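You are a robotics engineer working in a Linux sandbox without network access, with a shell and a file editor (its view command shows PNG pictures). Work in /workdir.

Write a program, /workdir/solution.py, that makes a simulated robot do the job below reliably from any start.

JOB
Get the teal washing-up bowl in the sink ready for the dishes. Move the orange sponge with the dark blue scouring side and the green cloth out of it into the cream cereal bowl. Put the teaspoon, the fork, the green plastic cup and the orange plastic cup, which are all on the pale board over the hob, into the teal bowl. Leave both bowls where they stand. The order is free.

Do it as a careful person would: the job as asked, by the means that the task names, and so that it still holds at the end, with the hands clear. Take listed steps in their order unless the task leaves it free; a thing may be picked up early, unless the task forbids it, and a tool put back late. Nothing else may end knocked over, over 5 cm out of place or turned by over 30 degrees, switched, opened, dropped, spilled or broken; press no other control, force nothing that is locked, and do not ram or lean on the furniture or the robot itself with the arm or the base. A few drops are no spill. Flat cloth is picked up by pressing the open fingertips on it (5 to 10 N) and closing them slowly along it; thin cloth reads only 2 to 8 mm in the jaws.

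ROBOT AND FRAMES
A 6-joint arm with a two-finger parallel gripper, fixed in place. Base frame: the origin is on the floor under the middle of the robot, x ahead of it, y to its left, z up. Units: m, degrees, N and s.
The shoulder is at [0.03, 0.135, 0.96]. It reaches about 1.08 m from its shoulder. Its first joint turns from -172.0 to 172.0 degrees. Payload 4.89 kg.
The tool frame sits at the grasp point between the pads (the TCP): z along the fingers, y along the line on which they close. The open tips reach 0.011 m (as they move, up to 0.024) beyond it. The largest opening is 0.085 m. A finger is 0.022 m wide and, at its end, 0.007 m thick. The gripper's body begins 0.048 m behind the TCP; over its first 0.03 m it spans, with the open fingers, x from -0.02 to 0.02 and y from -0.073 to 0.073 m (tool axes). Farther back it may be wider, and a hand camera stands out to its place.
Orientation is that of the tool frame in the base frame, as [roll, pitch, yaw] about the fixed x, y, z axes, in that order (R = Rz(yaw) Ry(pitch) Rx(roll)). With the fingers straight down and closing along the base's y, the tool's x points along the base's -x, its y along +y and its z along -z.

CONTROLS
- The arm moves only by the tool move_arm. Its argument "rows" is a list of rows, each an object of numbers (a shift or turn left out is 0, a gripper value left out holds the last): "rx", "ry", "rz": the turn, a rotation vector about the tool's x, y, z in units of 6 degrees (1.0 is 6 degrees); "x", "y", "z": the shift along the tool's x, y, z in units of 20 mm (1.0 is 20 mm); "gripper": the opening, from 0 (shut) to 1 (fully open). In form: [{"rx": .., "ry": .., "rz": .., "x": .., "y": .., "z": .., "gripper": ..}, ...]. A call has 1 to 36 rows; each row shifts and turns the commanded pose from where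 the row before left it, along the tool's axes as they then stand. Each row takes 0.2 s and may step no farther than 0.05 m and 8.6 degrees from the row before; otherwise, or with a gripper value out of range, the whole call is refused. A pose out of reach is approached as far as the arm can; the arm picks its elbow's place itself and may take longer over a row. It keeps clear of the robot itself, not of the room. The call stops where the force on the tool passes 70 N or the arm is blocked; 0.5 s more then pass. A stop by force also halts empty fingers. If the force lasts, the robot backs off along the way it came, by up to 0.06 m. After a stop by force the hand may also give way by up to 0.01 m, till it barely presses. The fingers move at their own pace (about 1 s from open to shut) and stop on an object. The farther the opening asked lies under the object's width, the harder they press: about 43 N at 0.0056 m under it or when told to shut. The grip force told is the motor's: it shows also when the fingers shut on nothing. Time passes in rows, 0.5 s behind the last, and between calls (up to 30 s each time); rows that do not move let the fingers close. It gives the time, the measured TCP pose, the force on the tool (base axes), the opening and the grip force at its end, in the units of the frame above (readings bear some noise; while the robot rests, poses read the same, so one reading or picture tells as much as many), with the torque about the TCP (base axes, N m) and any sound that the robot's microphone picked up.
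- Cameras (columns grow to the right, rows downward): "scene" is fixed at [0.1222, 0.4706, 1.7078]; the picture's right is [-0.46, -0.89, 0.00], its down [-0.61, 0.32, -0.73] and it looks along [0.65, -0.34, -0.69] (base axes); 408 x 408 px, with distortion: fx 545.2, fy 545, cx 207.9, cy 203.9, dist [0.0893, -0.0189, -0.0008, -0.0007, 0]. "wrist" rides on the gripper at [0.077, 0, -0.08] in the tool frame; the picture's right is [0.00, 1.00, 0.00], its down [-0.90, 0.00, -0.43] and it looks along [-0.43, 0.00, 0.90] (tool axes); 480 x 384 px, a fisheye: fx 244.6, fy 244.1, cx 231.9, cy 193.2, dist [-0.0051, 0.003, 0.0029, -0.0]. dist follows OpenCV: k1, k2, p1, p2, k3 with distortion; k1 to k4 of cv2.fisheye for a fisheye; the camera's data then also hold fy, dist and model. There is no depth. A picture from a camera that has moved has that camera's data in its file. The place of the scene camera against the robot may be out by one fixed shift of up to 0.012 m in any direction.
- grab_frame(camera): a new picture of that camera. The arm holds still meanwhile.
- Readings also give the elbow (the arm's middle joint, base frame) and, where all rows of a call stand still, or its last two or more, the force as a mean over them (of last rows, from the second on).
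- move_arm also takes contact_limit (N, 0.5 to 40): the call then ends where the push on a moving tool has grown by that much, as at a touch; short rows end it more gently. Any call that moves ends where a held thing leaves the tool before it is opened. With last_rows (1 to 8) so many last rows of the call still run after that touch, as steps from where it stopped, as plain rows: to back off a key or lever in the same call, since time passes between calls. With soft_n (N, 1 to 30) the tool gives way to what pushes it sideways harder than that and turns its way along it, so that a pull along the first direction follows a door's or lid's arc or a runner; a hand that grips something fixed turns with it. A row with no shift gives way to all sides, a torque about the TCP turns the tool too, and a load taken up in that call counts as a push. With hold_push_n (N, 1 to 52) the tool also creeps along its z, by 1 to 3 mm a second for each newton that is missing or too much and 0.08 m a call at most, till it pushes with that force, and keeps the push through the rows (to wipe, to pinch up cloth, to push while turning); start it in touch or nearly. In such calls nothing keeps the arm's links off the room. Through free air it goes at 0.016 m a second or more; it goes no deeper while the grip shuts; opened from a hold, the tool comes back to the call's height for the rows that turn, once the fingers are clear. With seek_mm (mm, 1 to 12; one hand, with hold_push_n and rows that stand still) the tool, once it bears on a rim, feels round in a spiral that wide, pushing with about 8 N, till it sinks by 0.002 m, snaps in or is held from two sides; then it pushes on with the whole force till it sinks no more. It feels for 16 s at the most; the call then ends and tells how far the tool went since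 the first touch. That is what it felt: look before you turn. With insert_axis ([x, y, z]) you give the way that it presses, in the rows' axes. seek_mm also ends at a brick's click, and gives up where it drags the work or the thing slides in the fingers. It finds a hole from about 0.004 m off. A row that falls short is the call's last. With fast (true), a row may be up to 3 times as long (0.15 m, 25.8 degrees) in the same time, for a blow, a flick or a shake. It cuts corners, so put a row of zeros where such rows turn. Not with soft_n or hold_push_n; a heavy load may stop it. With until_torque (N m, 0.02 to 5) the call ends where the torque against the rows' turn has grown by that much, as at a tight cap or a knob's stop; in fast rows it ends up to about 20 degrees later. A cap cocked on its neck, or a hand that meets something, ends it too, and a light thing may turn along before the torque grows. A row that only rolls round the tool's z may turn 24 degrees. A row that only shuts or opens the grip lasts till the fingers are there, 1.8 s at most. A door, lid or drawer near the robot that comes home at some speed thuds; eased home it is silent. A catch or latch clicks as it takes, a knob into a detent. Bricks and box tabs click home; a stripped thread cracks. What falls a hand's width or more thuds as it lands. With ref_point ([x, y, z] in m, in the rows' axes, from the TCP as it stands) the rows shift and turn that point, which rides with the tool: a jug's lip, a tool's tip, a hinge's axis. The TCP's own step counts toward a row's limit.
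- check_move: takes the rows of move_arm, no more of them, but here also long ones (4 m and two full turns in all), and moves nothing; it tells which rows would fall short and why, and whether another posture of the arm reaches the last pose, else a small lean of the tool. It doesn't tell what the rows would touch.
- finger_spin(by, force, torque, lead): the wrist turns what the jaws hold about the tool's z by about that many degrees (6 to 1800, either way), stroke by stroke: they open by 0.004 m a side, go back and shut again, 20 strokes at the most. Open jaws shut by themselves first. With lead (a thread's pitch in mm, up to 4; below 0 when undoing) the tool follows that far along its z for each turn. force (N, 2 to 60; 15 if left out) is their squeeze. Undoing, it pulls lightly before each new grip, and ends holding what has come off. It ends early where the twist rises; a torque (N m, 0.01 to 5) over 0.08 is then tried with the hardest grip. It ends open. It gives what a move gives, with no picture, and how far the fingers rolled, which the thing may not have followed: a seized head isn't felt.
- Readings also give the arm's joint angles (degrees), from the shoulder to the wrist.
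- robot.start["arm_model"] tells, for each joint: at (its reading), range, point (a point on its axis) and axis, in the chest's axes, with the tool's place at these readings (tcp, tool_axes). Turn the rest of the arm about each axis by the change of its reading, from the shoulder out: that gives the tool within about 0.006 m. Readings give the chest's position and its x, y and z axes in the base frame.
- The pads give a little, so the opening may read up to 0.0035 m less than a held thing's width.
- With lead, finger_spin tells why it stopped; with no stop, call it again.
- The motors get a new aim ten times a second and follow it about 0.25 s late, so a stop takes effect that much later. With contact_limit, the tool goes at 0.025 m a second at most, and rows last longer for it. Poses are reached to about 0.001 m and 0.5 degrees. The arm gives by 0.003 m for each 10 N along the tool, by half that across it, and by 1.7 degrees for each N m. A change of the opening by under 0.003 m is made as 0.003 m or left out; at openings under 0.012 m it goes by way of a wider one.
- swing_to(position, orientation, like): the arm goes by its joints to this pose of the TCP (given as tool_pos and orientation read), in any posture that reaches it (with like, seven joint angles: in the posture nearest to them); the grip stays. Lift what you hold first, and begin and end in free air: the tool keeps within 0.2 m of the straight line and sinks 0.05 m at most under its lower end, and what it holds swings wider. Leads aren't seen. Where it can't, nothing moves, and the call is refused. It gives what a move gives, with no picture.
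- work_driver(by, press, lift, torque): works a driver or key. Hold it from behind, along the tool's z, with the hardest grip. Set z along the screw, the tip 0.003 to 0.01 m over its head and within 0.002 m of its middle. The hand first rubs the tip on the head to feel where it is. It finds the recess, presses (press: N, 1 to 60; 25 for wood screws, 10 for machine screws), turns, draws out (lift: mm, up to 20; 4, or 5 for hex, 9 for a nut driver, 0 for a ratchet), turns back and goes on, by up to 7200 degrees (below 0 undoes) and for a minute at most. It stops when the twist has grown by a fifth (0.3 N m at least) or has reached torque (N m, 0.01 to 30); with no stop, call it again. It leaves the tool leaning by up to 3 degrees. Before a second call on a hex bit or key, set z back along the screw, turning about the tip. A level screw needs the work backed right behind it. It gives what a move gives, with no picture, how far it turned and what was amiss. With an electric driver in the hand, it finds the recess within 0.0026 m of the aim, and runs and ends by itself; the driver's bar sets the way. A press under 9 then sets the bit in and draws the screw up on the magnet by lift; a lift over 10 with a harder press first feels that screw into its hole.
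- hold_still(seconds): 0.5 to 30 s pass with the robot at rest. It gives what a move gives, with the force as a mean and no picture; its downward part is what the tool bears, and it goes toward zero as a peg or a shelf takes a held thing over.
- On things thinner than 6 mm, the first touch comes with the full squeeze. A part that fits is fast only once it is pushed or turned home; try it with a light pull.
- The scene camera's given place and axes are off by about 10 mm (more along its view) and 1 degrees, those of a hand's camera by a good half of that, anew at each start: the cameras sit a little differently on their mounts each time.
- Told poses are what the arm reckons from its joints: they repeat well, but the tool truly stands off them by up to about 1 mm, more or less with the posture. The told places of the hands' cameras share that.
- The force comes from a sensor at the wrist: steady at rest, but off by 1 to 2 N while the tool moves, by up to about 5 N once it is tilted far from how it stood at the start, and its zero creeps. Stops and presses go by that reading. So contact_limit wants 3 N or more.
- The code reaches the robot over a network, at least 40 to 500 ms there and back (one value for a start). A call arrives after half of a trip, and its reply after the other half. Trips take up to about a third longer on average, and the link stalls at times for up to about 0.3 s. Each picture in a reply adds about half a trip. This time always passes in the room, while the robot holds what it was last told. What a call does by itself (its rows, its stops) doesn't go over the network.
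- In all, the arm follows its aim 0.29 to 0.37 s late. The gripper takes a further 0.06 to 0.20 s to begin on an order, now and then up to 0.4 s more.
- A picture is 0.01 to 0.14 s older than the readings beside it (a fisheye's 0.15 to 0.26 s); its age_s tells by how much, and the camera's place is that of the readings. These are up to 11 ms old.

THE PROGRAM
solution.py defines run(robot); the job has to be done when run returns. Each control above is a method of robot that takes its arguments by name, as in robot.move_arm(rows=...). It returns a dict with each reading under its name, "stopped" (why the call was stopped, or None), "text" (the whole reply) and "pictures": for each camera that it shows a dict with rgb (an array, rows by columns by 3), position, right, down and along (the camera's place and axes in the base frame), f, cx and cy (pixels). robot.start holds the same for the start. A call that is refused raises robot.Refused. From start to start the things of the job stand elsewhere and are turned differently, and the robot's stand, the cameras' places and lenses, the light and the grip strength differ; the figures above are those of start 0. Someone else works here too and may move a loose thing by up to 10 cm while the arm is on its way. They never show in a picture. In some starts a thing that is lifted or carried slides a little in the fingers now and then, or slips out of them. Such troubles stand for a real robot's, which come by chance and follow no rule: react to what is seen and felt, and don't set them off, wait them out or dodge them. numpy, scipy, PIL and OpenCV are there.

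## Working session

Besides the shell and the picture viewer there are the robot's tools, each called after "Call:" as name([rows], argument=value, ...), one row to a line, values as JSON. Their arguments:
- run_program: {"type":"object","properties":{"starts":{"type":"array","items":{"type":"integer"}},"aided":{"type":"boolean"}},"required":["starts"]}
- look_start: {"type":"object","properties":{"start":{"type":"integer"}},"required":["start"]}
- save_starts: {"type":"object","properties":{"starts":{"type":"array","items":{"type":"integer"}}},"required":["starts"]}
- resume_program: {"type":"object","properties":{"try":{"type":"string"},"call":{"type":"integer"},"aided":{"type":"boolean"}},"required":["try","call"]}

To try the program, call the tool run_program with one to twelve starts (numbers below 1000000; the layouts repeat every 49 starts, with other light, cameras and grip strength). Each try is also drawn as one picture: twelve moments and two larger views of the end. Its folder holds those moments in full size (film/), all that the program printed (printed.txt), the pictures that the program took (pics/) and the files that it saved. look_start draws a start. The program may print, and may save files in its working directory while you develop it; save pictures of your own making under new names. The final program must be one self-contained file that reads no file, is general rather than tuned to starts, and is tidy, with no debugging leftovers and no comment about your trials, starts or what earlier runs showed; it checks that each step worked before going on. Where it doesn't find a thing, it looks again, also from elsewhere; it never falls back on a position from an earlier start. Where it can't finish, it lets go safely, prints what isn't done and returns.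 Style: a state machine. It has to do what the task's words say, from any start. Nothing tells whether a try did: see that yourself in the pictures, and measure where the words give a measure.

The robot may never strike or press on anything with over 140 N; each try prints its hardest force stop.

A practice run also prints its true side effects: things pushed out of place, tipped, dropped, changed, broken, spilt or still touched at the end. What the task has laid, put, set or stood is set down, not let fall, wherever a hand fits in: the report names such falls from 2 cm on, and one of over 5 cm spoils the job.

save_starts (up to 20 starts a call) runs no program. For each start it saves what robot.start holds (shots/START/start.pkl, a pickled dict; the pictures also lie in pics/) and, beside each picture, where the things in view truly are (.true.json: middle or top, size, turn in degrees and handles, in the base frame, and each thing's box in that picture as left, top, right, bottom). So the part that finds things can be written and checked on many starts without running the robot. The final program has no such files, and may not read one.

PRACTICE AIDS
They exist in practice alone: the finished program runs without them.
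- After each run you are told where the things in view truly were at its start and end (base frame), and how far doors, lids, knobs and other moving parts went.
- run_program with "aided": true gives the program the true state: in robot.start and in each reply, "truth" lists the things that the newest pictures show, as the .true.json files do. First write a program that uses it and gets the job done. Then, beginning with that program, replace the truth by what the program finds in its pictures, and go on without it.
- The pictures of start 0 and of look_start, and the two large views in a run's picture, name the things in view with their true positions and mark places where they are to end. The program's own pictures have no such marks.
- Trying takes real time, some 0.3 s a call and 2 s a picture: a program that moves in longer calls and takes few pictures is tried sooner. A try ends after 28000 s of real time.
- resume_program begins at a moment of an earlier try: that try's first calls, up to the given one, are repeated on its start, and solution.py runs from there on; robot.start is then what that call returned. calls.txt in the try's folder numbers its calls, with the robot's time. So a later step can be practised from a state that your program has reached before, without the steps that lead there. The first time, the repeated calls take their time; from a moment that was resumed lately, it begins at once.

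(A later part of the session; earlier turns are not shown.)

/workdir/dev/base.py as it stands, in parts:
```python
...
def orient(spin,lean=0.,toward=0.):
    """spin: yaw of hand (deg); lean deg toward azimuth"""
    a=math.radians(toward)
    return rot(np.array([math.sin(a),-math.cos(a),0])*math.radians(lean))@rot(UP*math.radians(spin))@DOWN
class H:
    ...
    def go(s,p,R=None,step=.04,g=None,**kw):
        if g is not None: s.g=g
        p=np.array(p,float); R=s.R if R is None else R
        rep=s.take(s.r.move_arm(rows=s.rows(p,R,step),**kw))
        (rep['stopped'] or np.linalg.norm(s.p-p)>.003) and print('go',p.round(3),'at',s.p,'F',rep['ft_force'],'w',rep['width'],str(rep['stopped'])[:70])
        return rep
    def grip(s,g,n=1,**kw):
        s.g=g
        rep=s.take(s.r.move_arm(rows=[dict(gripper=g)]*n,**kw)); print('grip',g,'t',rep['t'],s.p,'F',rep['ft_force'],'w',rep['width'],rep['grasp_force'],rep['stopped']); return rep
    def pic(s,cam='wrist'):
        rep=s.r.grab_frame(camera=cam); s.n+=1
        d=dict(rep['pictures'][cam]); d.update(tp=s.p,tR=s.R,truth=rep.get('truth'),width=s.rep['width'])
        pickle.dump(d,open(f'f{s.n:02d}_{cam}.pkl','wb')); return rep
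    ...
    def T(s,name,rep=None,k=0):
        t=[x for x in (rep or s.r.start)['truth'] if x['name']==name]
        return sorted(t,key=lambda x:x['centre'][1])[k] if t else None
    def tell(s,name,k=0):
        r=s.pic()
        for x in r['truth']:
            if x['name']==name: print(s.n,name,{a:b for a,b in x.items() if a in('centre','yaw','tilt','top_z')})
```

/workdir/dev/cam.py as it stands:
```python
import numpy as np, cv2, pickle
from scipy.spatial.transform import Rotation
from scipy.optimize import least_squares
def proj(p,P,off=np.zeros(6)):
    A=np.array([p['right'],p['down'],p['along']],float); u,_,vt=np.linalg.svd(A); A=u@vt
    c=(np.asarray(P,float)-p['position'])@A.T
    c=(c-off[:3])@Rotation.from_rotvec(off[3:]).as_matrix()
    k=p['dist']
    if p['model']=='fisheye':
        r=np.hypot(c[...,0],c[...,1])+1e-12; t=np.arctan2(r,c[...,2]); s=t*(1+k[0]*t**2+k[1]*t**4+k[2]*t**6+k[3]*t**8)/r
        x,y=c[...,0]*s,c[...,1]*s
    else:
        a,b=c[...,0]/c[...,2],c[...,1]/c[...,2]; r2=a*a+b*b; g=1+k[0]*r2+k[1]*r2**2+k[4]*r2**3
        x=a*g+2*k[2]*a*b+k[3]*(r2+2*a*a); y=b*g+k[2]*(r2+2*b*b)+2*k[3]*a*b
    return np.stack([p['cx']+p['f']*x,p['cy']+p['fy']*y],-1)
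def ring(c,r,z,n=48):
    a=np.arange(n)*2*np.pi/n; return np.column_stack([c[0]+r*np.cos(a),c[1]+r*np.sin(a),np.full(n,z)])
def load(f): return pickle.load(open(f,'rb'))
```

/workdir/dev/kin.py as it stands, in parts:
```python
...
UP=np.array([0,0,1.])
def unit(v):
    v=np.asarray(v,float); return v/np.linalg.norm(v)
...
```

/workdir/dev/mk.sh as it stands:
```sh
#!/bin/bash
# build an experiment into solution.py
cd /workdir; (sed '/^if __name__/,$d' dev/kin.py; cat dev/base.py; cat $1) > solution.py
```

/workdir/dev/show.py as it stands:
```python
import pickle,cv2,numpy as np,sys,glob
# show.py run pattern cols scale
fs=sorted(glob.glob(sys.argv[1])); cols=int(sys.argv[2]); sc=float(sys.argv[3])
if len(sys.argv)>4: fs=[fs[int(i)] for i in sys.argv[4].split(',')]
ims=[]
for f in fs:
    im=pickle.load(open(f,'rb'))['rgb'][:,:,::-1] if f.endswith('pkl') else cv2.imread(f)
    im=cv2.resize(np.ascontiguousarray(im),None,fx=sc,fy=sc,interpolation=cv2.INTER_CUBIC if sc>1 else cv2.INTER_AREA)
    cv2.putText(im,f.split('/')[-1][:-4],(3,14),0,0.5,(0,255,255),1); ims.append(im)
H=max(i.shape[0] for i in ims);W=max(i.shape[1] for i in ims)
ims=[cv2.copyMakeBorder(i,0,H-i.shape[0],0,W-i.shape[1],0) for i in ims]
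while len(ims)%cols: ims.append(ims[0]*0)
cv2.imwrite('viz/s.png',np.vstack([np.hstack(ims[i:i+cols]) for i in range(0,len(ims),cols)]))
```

```bash
cd /workdir; r=$(ls -d runs/* | tail -1); sed -e 's/stopped in row//' $r/printed.txt | cut -c1-130 | head -40; python dev/show.py "$r/f[0-9]*.pkl" 5 0.6
```

```text
1 scouring sponge {'centre': [0.841, -0.217, 0.818], 'top_z': 0.862}
2 scouring sponge {'centre': [0.84, -0.217, 0.82], 'top_z': 0.863}
[[ 0.882 -0.212  0.849]
 [ 0.872 -0.191  0.789]
 [ 0.798 -0.221  0.785]
 [ 0.807 -0.244  0.849]]
3 scouring sponge {'centre': [0.827, -0.187, 0.788], 'top_z': 0.803}
grip 0.8529411764705883 t 75.3 [ 0.827  -0.1871  0.7938] F [-0.4, -0.1, 2.1] w 0.0724 3.1 None
grip 0.7058823529411764 t 76.8 [ 0.827  -0.1871  0.7944] F [-1.0, 1.2, 3.1] w 0.0592 6.1 None
5 scouring sponge {'centre': [0.827, -0.187, 0.855], 'top_z': 0.89}
width 0.0589 4.6
grip 1.0 t 85.5 [ 0.827  -0.1871  0.7984] F [0.1, -0.2, 0.5] w 0.0851 0.5 None
6 scouring sponge {'centre': [0.827, -0.186, 0.882], 'top_z': 0.912}
grip 0.6470588235294118 t 94.1 [ 0.8475 -0.1959  0.8949] F [0.2, 0.1, 0.5] w 0.0556 4.6 None
grip 0.29411764705882354 t 95.8 [ 0.8475 -0.1959  0.8949] F [0.1, -0.1, 0.5] w 0.0245 4.9 None
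8 scouring sponge {'centre': [0.849, -0.193, 0.927], 'top_z': 0.972}
corner 0.0245 5.3
grip 1.0 t 103.0 [ 0.8478 -0.1952  0.9   ] F [0.0, 0.7, 0.9] w 0.0848 0.1 None
9 scouring sponge {'centre': [0.826, -0.209, 0.808], 'top_z': 0.842}
go [ 0.844 -0.199  0.82 ] at [ 0.8438 -0.1991  0.8393] F [0.2, -0.3, -0.4] w 0.0848  1: the force on the tool changed by as much a
grip 0.5705882352941176 t 111.2 [ 0.8434 -0.1992  0.8401] F [-0.1, -0.2, -0.1] w 0.0488 0.1 None
grip 0.1411764705882353 t 112.8 [ 0.8434 -0.1992  0.8401] F [-0.1, -0.3, 0.0] w 0.0121 0.1 None
11 scouring sponge {'centre': [0.829, -0.204, 0.795], 'top_z': 0.816}
corner 0.0121 0.0
grip 1.0 t 119.8 [ 0.843  -0.1987  0.8455] F [-0.9, 0.2, 0.2] w 0.0851 0.1 None
12 scouring sponge {'centre': [0.829, -0.204, 0.795], 'top_z': 0.816}
go [ 0.828 -0.205  0.806] at [ 0.8276 -0.205   0.81  ] F [0.1, 0.4, 0.5] w 0.0851  2: the force on the tool changed by as much as 
grip 0.7941176470588235 t 128.7 [ 0.8283 -0.2059  0.8116] F [-0.3, 0.0, 3.7] w 0.0668 4.1 None
grip 0.5882352941176471 t 130.4 [ 0.8277 -0.2054  0.8135] F [0.3, -0.5, 7.3] w 0.0511 7.4 None
go [ 0.828 -0.205  0.874] at [ 0.8276 -0.2054  0.8669] F [-0.3, 0.3, 0.0] w 0.0497  4: the held thing left the tool; the commanded
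14 scouring sponge {'centre': [0.835, -0.194, 0.788], 'top_z': 0.803}
width 0.0497 0.1
grip 1.0 t 136.8 [ 0.8276 -0.2056  0.8185] F [-0.4, -0.3, 1.0] w 0.0851 0.0 None
15 scouring sponge {'centre': [0.838, -0.185, 0.788], 'top_z': 0.804}
```

View /workdir/viz/s.png

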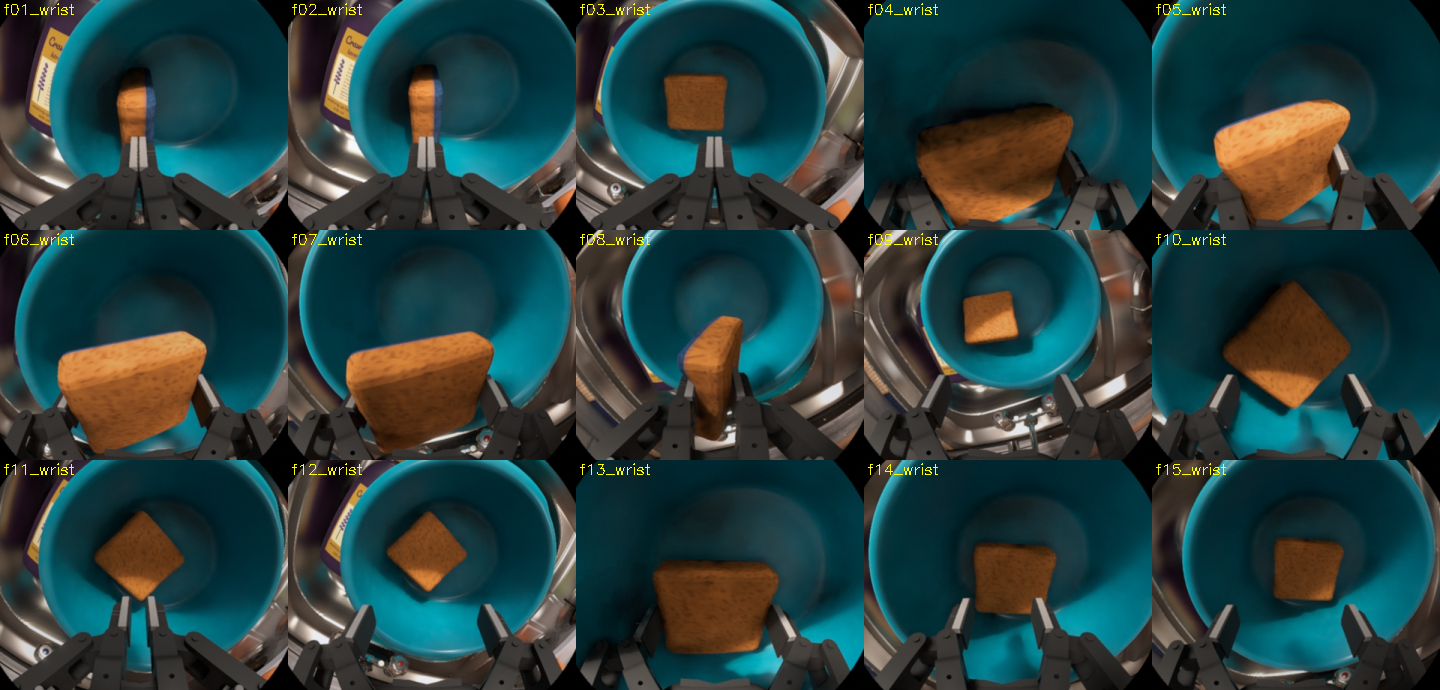

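```bash
cd /workdir; sed -n 31,48p runs/011_start4/calls.txt | tr '\n' ';'; cat > dev/e8.py <<'E'
def run(robot):
    h=H(robot); h.g=0
    W=np.array([.816,-.161,0])
    def pose():
        t=h.T('scouring sponge',robot.grab_frame(camera='wrist')); k=np.array(t['corners']); e=k[1]-k[0]+k[2]-k[3]; a=math.degrees(math.atan2(e[1],e[0]))
        return k.mean(0),a
    for d,w1 in ((.024,.02),(.018,.03),(.03,.008),(.018,.01)):
        c,a=pose(); a+=45
        cands=[a+90*k for k in range(-4,4) if -150<a+90*k<150]
        a=min(cands,key=lambda a:np.linalg.norm((c-orient(a)[:,0]*(d-.01)-W)[:2])); R=orient(a)
        c=c-R[:,0]*d; c[2]=.774
        w0=.085
        h.go([h.p[0],h.p[1],.92]);h.go(c+UP*.12,R,g=w0/.085); h.go(c+UP*.07);h.go(c+UP*.026,contact_limit=4); h.pic()
        for w in np.linspace(w0,w1,4)[1:]: h.grip(w/.085,1)
        z=h.p.copy()
        h.go(h.p+UP*.06,step=.015); h.tell('scouring sponge'); print(d,h.rep['width'],h.rep['grasp_force'])
        h.go(h.p+[.02,0,0]);h.go(h.p-[.02,0,0]);h.go(h.p+[0,.02,0]);h.go(h.p-[0,.02,0]); h.tell('scouring sponge')
        q=W-R[:,0]*d; q[2]=z[2]+.005
        h.go(q,step=.015); h.grip(w0/.085,1); h.go(h.p+UP*.08,step=.01); h.tell('scouring sponge')
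E
dev/mk.sh dev/e8.py
```

```text
31 54.1 s move_arm;32 56.0 s move_arm;33 57.1 s move_arm;34 58.4 s move_arm;35 60.4 s move_arm;36 60.5 s grab_frame;37 62.4 s move_arm;38 62.5 s grab_frame;39 62.6 s grab_frame;40 65.0 s move_arm;41 68.4 s move_arm;42 69.5 s move_arm;43 69.6 s grab_frame;44 69.7 s grab_frame;45 71.3 s move_arm;46 73.8 s move_arm;47 73.9 s grab_frame;48 75.3 s move_arm;
```

Call:
resume_program(try="011_start4", call=43, aided=true)

```text
start 4: the program ran to its end; ended at 167 s after 80 calls; force stops 0; side effects: none; picture: runs/012_start4/film.png
truly, at the start (base frame, m): scouring sponge middle [0.845, -0.229, 0.819]; cereal bowl middle [0.682, 0.187, 0.946], turned -51.0 degrees; microfibre cloth middle [0.824, -0.138, 0.792], its own corners [[0.768, -0.074, 0.842], [0.739, -0.21, 0.805], [0.875, -0.146, 0.812], [0.897, -0.11, 0.824]], 41% lying open; teaspoon middle [0.711, 0.346, 0.919], turned 158.0 degrees; washing-up bowl middle [0.816, -0.16, 0.824], turned -87.0 degrees; fork middle [0.69, 0.42, 0.923], turned 0.0 degrees; plastic cup middle [0.874, 0.111, 0.962], turned 174.0 degrees; plastic cup middle [0.87, 0.305, 0.962], turned 151.0 degrees
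truly, at the end (base frame, m): scouring sponge middle [0.864, -0.135, 0.788]; cereal bowl middle [0.682, 0.187, 0.946], turned -51.0 degrees; microfibre cloth middle [0.681, 0.194, 0.956], its own corners [[0.655, 0.199, 0.923], [0.652, 0.133, 0.963], [0.719, 0.136, 0.966], [0.699, 0.195, 0.922]], 24% lying open; teaspoon middle [0.711, 0.346, 0.919], turned 158.0 degrees; washing-up bowl middle [0.846, -0.156, 0.824], turned -87.0 degrees; fork middle [0.69, 0.42, 0.923], turned 0.0 degrees; plastic cup middle [0.874, 0.111, 0.962], turned 174.0 degrees; plastic cup middle [0.87, 0.305, 0.962], turned 151.0 degrees; hot tap middle [1.001, -0.167, 0.876], turned to 0.0 degrees (shut 0.0, open 120.0); tap spout middle [0.99, -0.217, 0.982], turned to 3.3 degrees (shut 0.0, open 90.0); washing-up liquid bottle middle [0.82, -0.313, 0.795], turned 80.0 degrees; bottle cap middle [0.722, -0.295, 0.795], turned 80.0 degrees; cold tap middle [1.001, -0.269, 0.877], turned to 0.0 degrees (shut 0.0, open 120.0); spout hinge middle [1.023, -0.217, 0.879], turned to 0.0 degrees (shut 0.0, open 88.0); folding leaf middle [1.079, 0.0, 1.091], turned to -0.0 degrees (shut 0.0, open 165.0); worktop lid middle [1.115, -0.003, 1.049], turned to 97.0 degrees (shut 0.0, open 97.0)
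truly, parts that move: tap spout turns from 0 (shut) to 90 (open) degrees: 0 at the start, 0 to 3.3 on the way, 3.3 at the end; hot tap turns from 0 (shut) to 120 (open) degrees: 0 at the start, 0 to 0 on the way, 0 at the end; cold tap turns from 0 (shut) to 120 (open) degrees: 0 at the start, 0 to 0 on the way, 0 at the end; spout hinge turns from 0 (shut) to 88 (open) degrees: 0 at the start, 0 to 0 on the way, 0 at the end; folding leaf turns from 0 (shut) to 165 (open) degrees: -0 at the start, -0 to -0 on the way, -0 at the end; worktop lid turns from 0 (shut) to 97 (open) degrees: 97 at the start, 97 to 97 on the way, 97 at the end; sink cupboard door turns from 0 (shut) to 100 (open) degrees: 0 at the start, 0 to 0 on the way, 0 at the end; flame guard turns from 0 (shut) to 94 (open) degrees: 94 at the start, 94 to 94 on the way, 94 at the end
 thing left the tool; the commanded pose is 
6 scouring sponge {'centre': [0.873, -0.188, 0.789], 'top_z': 0.804}
0.018 0.0288 0.1
7 scouring sponge {'centre': [0.873, -0.188, 0.789], 'top_z': 0.804}
grip 1.0 t 114.7 [ 0.815  -0.1435  0.8163] F [0.1, 0.5, 0.8] w 0.0851 0.0 None
8 scouring sponge {'centre': [0.868, -0.183, 0.788], 'top_z': 0.803}
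go [ 0.879 -0.156  0.8  ] at [ 0.879  -0.1568  0.8084] F [-1.3, 0.4, 1.6] w 0.0851 stopped in row 2: the force on the tool changed by as much as was aske
grip 0.6980392156862745 t 124.9 [ 0.8792 -0.1564  0.8102] F [-0.3, 0.2, 3.2] w 0.0599 2.9 None
grip 0.39607843137254894 t 126.6 [ 0.8794 -0.1567  0.8121] F [0.6, 1.1, 6.7] w 0.0356 6.6 None
grip 0.09411764705882353 t 128.4 [ 0.8789 -0.1559  0.814 ] F [-3.3, 2.5, 11.4] w 0.0095 11.9 None
go [ 0.879 -0.156  0.874] at [ 0.8789 -0.1572  0.8681] F [-0.7, 0.6, 0.0] w 0.0072 None
10 scouring sponge {'centre': [0.885, -0.19, 0.815], 'top_z': 0.855}
0.03 0.0072 0.4
go [ 0.899 -0.157  0.868] at [ 0.8984 -0.1565  0.8678] F [-1.8, 0.9, 1.1] w 0.0072 stopped in row 1: the held thing left the tool; the commanded pose is 
11 scouring sponge {'centre': [0.879, -0.171, 0.788], 'top_z': 0.804}
grip 1.0 t 138.8 [ 0.8258 -0.1326  0.819 ] F [0.0, 0.2, 0.7] w 0.0851 0.1 None
12 scouring sponge {'centre': [0.86, -0.149, 0.788], 'top_z': 0.803}
go [ 0.853 -0.166  0.894] at [ 0.8396 -0.1477  0.9077] F [-0.7, 0.3, 0.4] w 0.0851 None
go [ 0.853 -0.166  0.8  ] at [ 0.8538 -0.1654  0.8081] F [-0.3, 0.0, 3.8] w 0.0851 stopped in row 2: the force on the tool changed by as much as was aske
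grip 0.7058823529411764 t 151.0 [ 0.8548 -0.1648  0.8109] F [0.1, 1.3, 6.8] w 0.0616 5.0 None
grip 0.41176470588235287 t 152.9 [ 0.8549 -0.1655  0.8137] F [0.1, 1.0, 11.1] w 0.0367 8.5 None
grip 0.11764705882352941 t 154.9 [ 0.8542 -0.1681  0.8156] F [-2.7, -3.6, 14.3] w 0.0104 6.3 None
go [ 0.854 -0.168  0.876] at [ 0.854  -0.1667  0.8672] F [-0.5, -0.2, 0.0] w 0.0065 None
14 scouring sponge {'centre': [0.87, -0.13, 0.808], 'top_z': 0.845}
0.018 0.0065 1.2
go [ 0.854 -0.146  0.867] at [ 0.8541 -0.1462  0.8674] F [-0.6, -1.0, 0.8] w 0.0104 stopped in row 1: the held thing left the tool; the commanded pose is 
15 scouring sponge {'centre': [0.87, -0.129, 0.808], 'top_z': 0.845}
go [ 0.809 -0.177  0.821] at [ 0.8233 -0.1728  0.8346] F [-0.1, 0.2, 0.1] w 0.0104 None
grip 1.0 t 164.8 [ 0.8233 -0.1728  0.8345] F [0.0, 0.3, 0.1] w 0.0851 0.2 None
16 scouring sponge {'centre': [0.864, -0.135, 0.788], 'top_z': 0.803}
```

```bash
cd /workdir; r=$(ls -d runs/* | tail -1); python dev/show.py "$r/f[0-9]*.pkl" 4 0.55
```

```text
(no output)
```

View /workdir/viz/s.png

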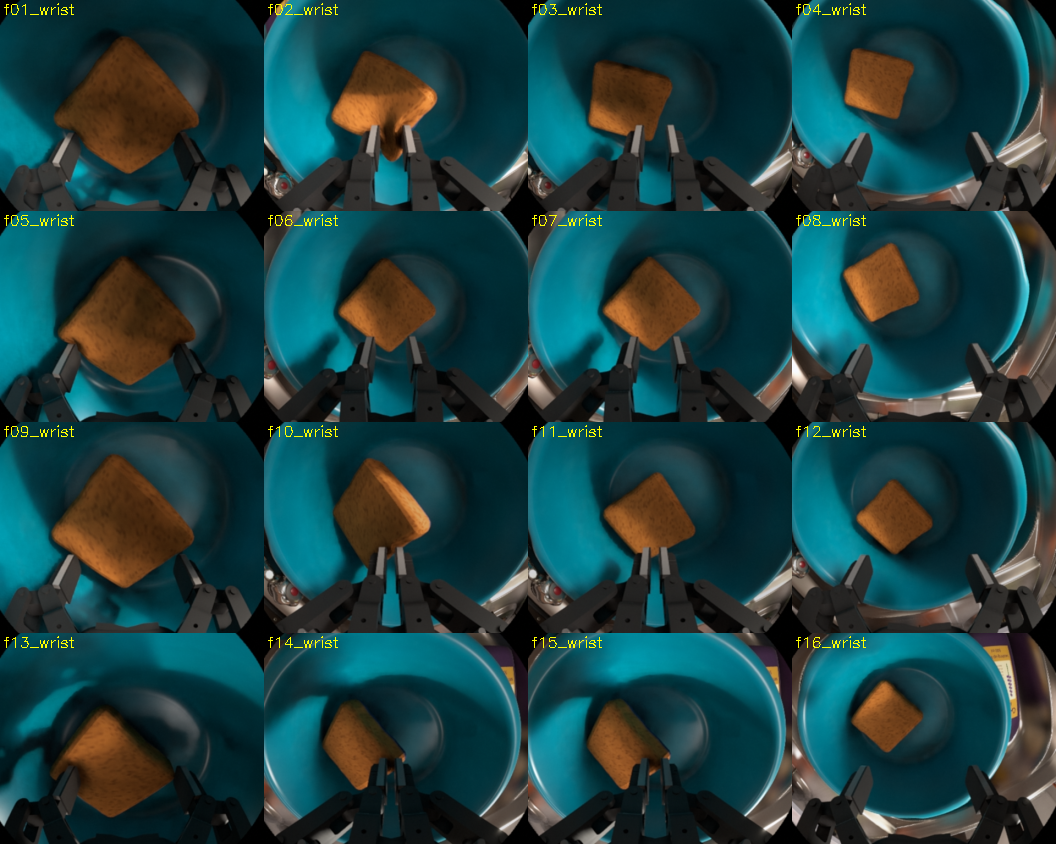

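```bash
cd /workdir; cat > dev/e9.py <<'E'
def run(robot):
    h=H(robot); h.g=0
    W=np.array([.816,-.161,0]); b=np.array([.682,.187,0]); out=unit([.39,-.92,0])
    R=orient(23,8,23)
    top=np.array([.8405,-.218,.862])
    h.go(top+UP*.05,R,g=.05/.085)
    h.go(top-UP*.003,contact_limit=4); h.pic()
    for w in (.025,.01): h.grip(w/.085,1)
    p=h.p.copy()
    h.go(p+[-.03,.02,.1],R,step=.02)
    h.go([p[0]-.1,p[1]+.06,1.1],orient(0),step=.02); h.tell('scouring sponge')
    R2=orient(0,48,90)
    h.go(b+[0,-.035,1.1],R2,step=.02); h.tell('scouring sponge');h.pic('scene')
    c=np.array(h.T('scouring sponge',robot.grab_frame(camera='wrist'))['centre']); d=c-h.p; print('offset',d)
    q=b+[0,-.036,0]
    h.go(q+UP*1.05)
    h.go(q+UP*.985,R2,contact_limit=4); h.tell('scouring sponge');h.pic('scene')
    y=R2[:,1]*np.sign(R2[2,1])
    h.go(h.p+y*.012,g=.036/.085,step=.003); h.tell('scouring sponge')
    h.go(h.p-R2[:,2]*.05,step=.01);h.go(h.p+UP*.05); h.tell('scouring sponge');h.pic('scene')
    for f in (6,12):
        h.go(b+[0,0,1.06],orient(90),g=0.4)
        h.go(b+[0,0,.95],contact_limit=f);h.tell('scouring sponge'); h.go(b+[0,0,1.08]);h.tell('scouring sponge');h.tell('microfibre cloth');h.pic('scene')
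E
dev/mk.sh dev/e9.py
```

```text
(no output)
```

Call:
resume_program(try="011_start4", call=38, aided=true)

```text
start 4: the program ran to its end; ended at 105 s after 36 calls; force stops 0; side effects: none; picture: runs/013_start4/film.png
truly, at the start (base frame, m): scouring sponge middle [0.845, -0.229, 0.819]; cereal bowl middle [0.682, 0.187, 0.946], turned -51.0 degrees; microfibre cloth middle [0.824, -0.138, 0.792], its own corners [[0.768, -0.074, 0.842], [0.739, -0.21, 0.805], [0.875, -0.146, 0.812], [0.897, -0.11, 0.824]], 41% lying open; teaspoon middle [0.711, 0.346, 0.919], turned 158.0 degrees; washing-up bowl middle [0.816, -0.16, 0.824], turned -87.0 degrees; fork middle [0.69, 0.42, 0.923], turned 0.0 degrees; plastic cup middle [0.874, 0.111, 0.962], turned 174.0 degrees; plastic cup middle [0.87, 0.305, 0.962], turned 151.0 degrees
truly, at the end (base frame, m): scouring sponge middle [0.682, 0.173, 0.978]; cereal bowl middle [0.682, 0.188, 0.946], turned -52.0 degrees; microfibre cloth middle [0.687, 0.196, 0.949], its own corners [[0.664, 0.2, 0.923], [0.656, 0.133, 0.958], [0.708, 0.132, 0.96], [0.705, 0.199, 0.922]], 23% lying open; teaspoon middle [0.711, 0.346, 0.919], turned 158.0 degrees; washing-up bowl middle [0.816, -0.161, 0.824], turned -87.0 degrees; fork middle [0.69, 0.42, 0.923], turned 0.0 degrees; plastic cup middle [0.874, 0.111, 0.962], turned 174.0 degrees; plastic cup middle [0.87, 0.305, 0.962], turned 151.0 degrees; hob cover board middle [0.737, 0.279, 0.906], turned -93.0 degrees; flame guard middle [0.982, 0.264, 0.978], turned to 94.0 degrees (shut 0.0, open 94.0); sink plug middle [0.74, 0.575, 0.884], turned -90.0 degrees; folding leaf middle [1.079, 0.0, 1.091], turned to -0.0 degrees (shut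 0.0, open 165.0)
truly, parts that move: tap spout turns from 0 (shut) to 90 (open) degrees: 0 at the start, 0 to 0 on the way, 0 at the end; hot tap turns from 0 (shut) to 120 (open) degrees: 0 at the start, 0 to 0 on the way, 0 at the end; cold tap turns from 0 (shut) to 120 (open) degrees: 0 at the start, 0 to 0 on the way, 0 at the end; spout hinge turns from 0 (shut) to 88 (open) degrees: 0 at the start, 0 to 0 on the way, 0 at the end; folding leaf turns from 0 (shut) to 165 (open) degrees: -0 at the start, -0 to -0 on the way, -0 at the end; worktop lid turns from 0 (shut) to 97 (open) degrees: 97 at the start, 97 to 97 on the way, 97 at the end; flame guard turns from 0 (shut) to 94 (open) degrees: 94 at the start, 94 to 94 on the way, 94 at the end; rear ring knob turns from 0 (shut) to 150 (open) degrees: 0 at the start, 0 to 0 on the way, 0 at the end
grip 0.29411764705882354 t 68.5 [ 0.8405 -0.2181  0.8594] F [-0.7, -0.7, 0.5] w 0.0256 2.5 None
grip 0.11764705882352941 t 69.8 [ 0.8405 -0.2181  0.8597] F [-0.5, -0.3, 0.6] w 0.0112 15.6 None
2 scouring sponge {'centre': [0.735, -0.158, 1.059], 'top_z': 1.107}
3 scouring sponge {'centre': [0.678, 0.182, 1.073], 'top_z': 1.112}
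offset [-0.005   0.0292 -0.0268]
go [0.682 0.151 0.985] at [0.6823 0.1501 0.9913] F [-1.4, -2.4, 1.2] w 0.0112 stopped in row 2: the force on the tool changed by as much as was aske
5 scouring sponge {'centre': [0.678, 0.183, 0.975], 'top_z': 1.004}
7 scouring sponge {'centre': [0.677, 0.183, 0.985], 'top_z': 1.014}
8 scouring sponge {'centre': [0.678, 0.169, 0.984], 'top_z': 1.008}
go [0.682 0.187 0.95 ] at [0.6827 0.1866 0.9955] F [0.3, 0.1, 4.2] w 0.0331 stopped in row 3: the force on the tool changed by as much as was aske
10 scouring sponge {'centre': [0.679, 0.169, 0.968], 'top_z': 0.997}
11 scouring sponge {'centre': [0.679, 0.17, 0.982], 'top_z': 1.006}
12 microfibre cloth {'centre': [0.685, 0.194, 0.949], 'top_z': 1.0}
go [0.682 0.187 0.95 ] at [0.6829 0.1861 0.9869] F [-0.1, -0.1, 8.9] w 0.0331 stopped in row 3: the force on the tool changed by as much as was aske
14 scouring sponge {'centre': [0.681, 0.171, 0.962], 'top_z': 0.989}
go [0.682 0.187 1.08 ] at [0.6818 0.1881 1.077 ] F [-0.6, 0.0, -0.2] w 0.0331 None
15 scouring sponge {'centre': [0.682, 0.173, 0.978], 'top_z': 0.999}
16 microfibre cloth {'centre': [0.687, 0.196, 0.949], 'top_z': 1.002}
```

```bash
cd /workdir; r=$(ls -d runs/* | tail -1); python dev/show.py "$r/f[0-9]*.pkl" 5 0.66 0,1,3,4,5,6,7,8,9,10,12,13,14,15,16
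```

```text
(no output)
```

View /workdir/viz/s.png

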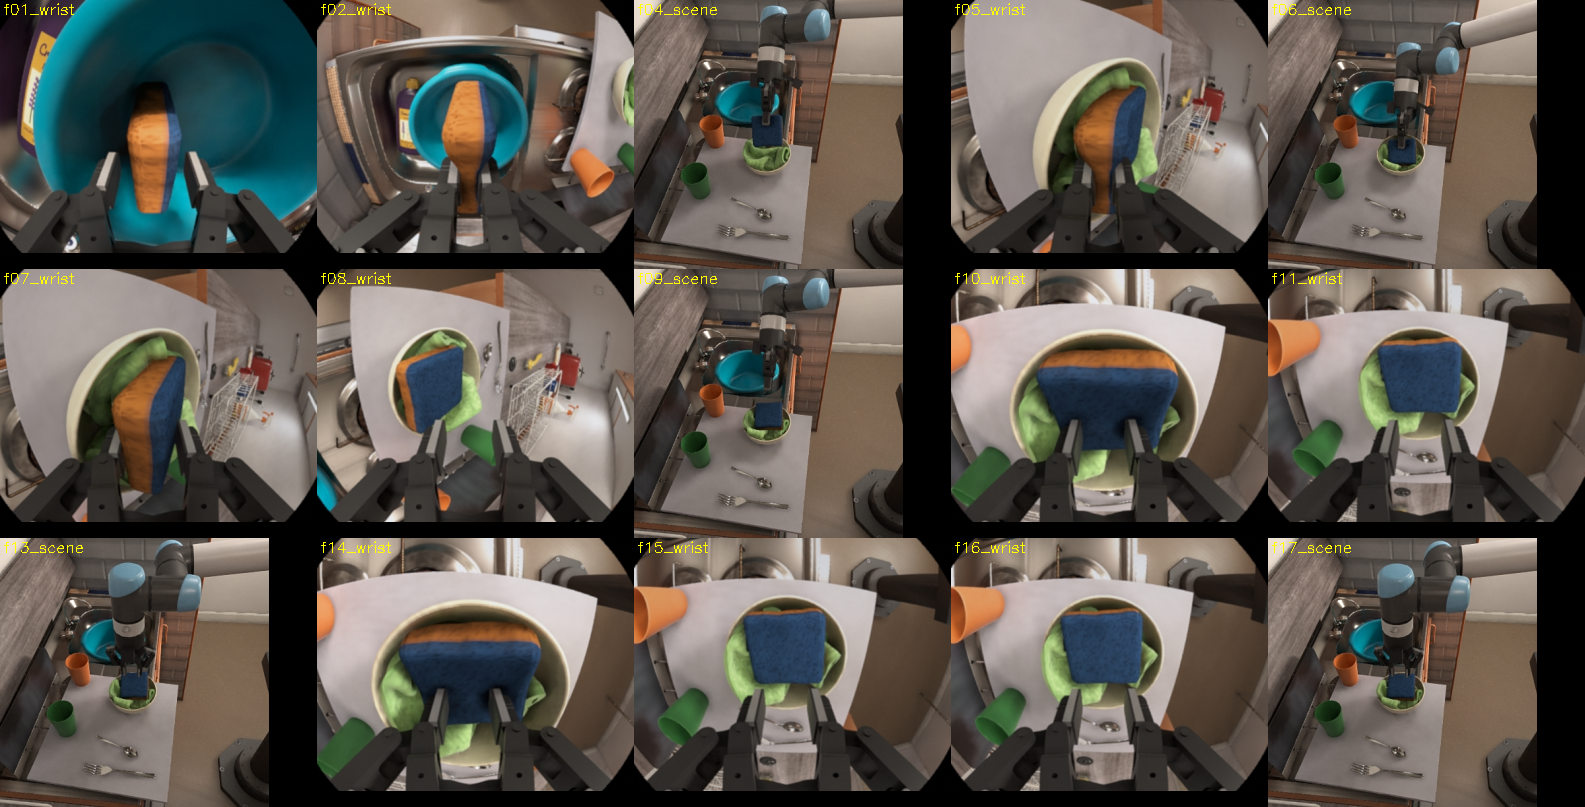

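```bash
cd /workdir; cat > dev/col.py <<'E'
import sys; sys.path.insert(0,'dev')
from cam import *
import json,collections
S=collections.defaultdict(list); tiles=[]
for s in range(49):
    d=load(f'shots/{s}/start.pkl')
    for cam in('wrist','scene'):
        p=d['pictures'][cam]; T=json.load(open(f'shots/{s}/pics/000_scene.true.json'))['things']
        cups=sorted([x for x in T if x['name']=='plastic cup'],key=lambda x:x['centre'][1]); g={x['name']:x for x in T}
        W=np.array(g['washing-up bowl']['centre']); o=W-[.816,-.161,.824]
        P={'orange':cups[0]['centre'],'green':cups[1]['centre'],'cream':np.array(g['cereal bowl']['centre'])+[0,0,.03],'cloth':np.array(g['microfibre cloth']['centre'])+[0,-.02,.03],'blue':np.array(g['scouring sponge']['centre'])+[0,0,.02],'teal':W+[.1,0,.04],'board':o+[.79,.23,.912]}
        for k,X in P.items():
            u=proj(p,np.array(X)).round().astype(int); H,Wd=p['rgb'].shape[:2]
            if not(3<u[0]<Wd-4 and 3<u[1]<H-4): continue
            c=np.median(p['rgb'][u[1]-2:u[1]+3,u[0]-2:u[0]+3].reshape(-1,3),0)
            h=cv2.cvtColor(np.float32([[c/255]]),cv2.COLOR_RGB2HSV)[0,0]
            if k=='board': h=np.array([c[0]/c[1],c[2]/c[1],c[1]/255])
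            if h[2]>.12 and (k=='board' or h[1]>.12): S[cam,k].append(h)
    if s%4==0 and s<48: tiles.append(cv2.resize(d['pictures']['wrist']['rgb'][:,:,::-1],None,fx=.55,fy=.55,interpolation=cv2.INTER_AREA))
for k,v in S.items():
    v=np.array(v); print(k,len(v),*[np.percentile(v[:,i],[3,15,50,85,97]).round(2 if i or k[1]=='board' else 0) for i in range(3)])
cv2.imwrite('viz/s.png',np.vstack([np.hstack(tiles[i:i+4]) for i in(0,4,8)]))
print([ (round(load(f'shots/{s}/start.pkl')['pictures']['wrist']['f']),) for s in range(12)])
E
python dev/col.py
```

```text
('wrist', 'cream') 41 [30. 35. 38. 43. 50.] [0.13 0.18 0.25 0.29 0.31] [0.24 0.61 0.78 0.88 0.97]
('wrist', 'board') 48 [0.99 1.01 1.06 1.09 1.15] [0.8  0.82 0.89 0.99 1.02] [0.16 0.2  0.72 0.92 1.  ]
('scene', 'orange') 49 [15. 19. 21. 23. 23.] [0.48 0.69 0.72 0.76 0.95] [0.23 0.35 0.51 0.77 0.84]
('scene', 'green') 41 [100. 108. 117. 125. 131.] [0.32 0.39 0.46 0.49 0.61] [0.19 0.22 0.32 0.38 0.41]
('scene', 'cream') 49 [33. 34. 37. 43. 46.] [0.16 0.25 0.31 0.36 0.4 ] [0.45 0.5  0.6  0.69 0.86]
('scene', 'cloth') 47 [ 81.  83.  90. 101. 176.] [0.3  0.33 0.39 0.47 0.58] [0.2  0.28 0.42 0.53 0.62]
('scene', 'blue') 49 [ 18. 188. 211. 213. 216.] [0.22 0.44 0.6  0.67 0.7 ] [0.13 0.18 0.23 0.33 0.58]
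('scene', 'teal') 49 [ 97. 184. 189. 192. 194.] [0.33 0.81 0.94 0.98 1.  ] [0.23 0.39 0.51 0.58 0.72]
('scene', 'board') 49 [1.01 1.05 1.09 1.15 1.19] [0.79 0.91 0.97 1.01 1.02] [0.3  0.33 0.4  0.51 0.77]
('wrist', 'orange') 37 [ 9. 21. 23. 26. 42.] [0.16 0.52 0.71 0.74 0.75] [0.17 0.61 0.82 0.97 1.  ]
('wrist', 'cloth') 45 [ 22.  36.  91.  98. 106.] [0.14 0.26 0.38 0.44 0.47] [0.15 0.2  0.42 0.58 0.78]
('wrist', 'blue') 35 [ 22. 209. 212. 214. 216.] [0.12 0.33 0.56 0.65 0.69] [0.16 0.19 0.22 0.27 0.31]
('wrist', 'teal') 45 [ 30. 186. 189. 193. 194.] [0.24 0.68 0.85 0.93 0.97] [0.17 0.47 0.56 0.67 0.89]
('wrist', 'green') 33 [ 34. 107. 122. 128. 138.] [0.13 0.35 0.46 0.49 0.51] [0.16 0.27 0.35 0.43 0.55]
[(245,), (245,), (245,), (245,), (245,), (245,), (245,), (245,), (245,), (245,), (245,), (245,)]
```

View /workdir/viz/s.png

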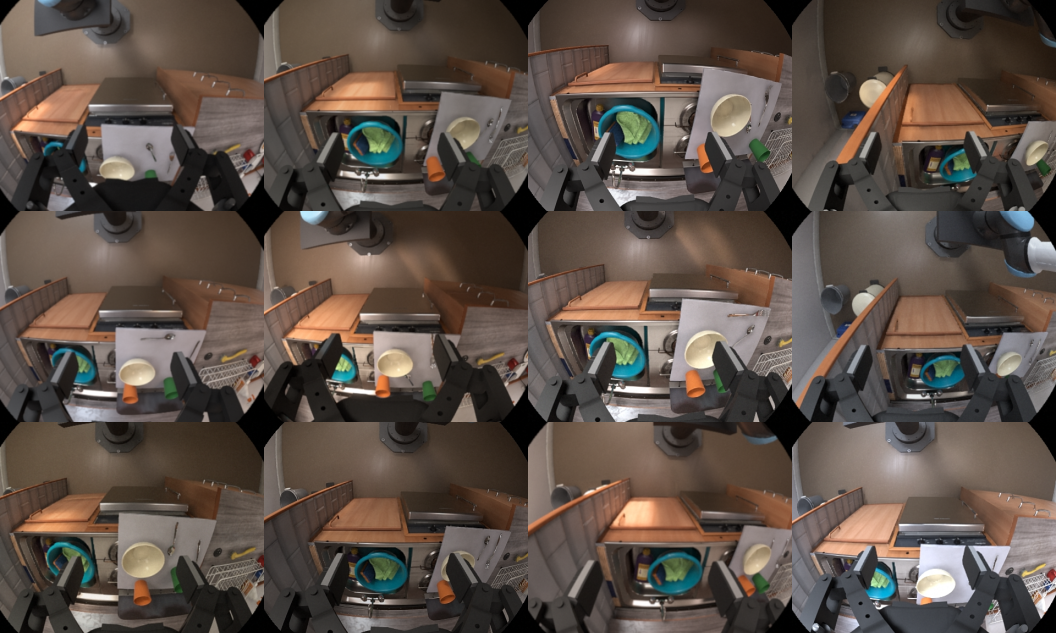

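```bash
cd /workdir; cat > dev/e10.py <<'E'
def run(robot):
    h=H(robot); h.g=1
    pickle.dump(robot.start,open('start.pkl','wb'))
    W=np.array(h.T('washing-up bowl')['centre'])*[1,1,0]
    def look(p,spin,lean):
        p=W+p; az=math.degrees(math.atan2(p[1],p[0]-.06))
        R=orient(az+spin,lean,az+spin+180 if abs(spin)>120 else az)
        h.go(p,R); h.pic()
    h.go([.5,max(h.p[1],-.1),1.2],orient(0))
    look([-.15,.22,1.15],-8,0)
    look([-.15,.22,1.15],-90,0)
    look([-.14,.46,1.11],-172,25)
    look([-.14,.27,1.11],-172,25)
    look([-.07,.02,1.07],-172,25)
E
dev/mk.sh dev/e10.py
```

```text
(no output)
```

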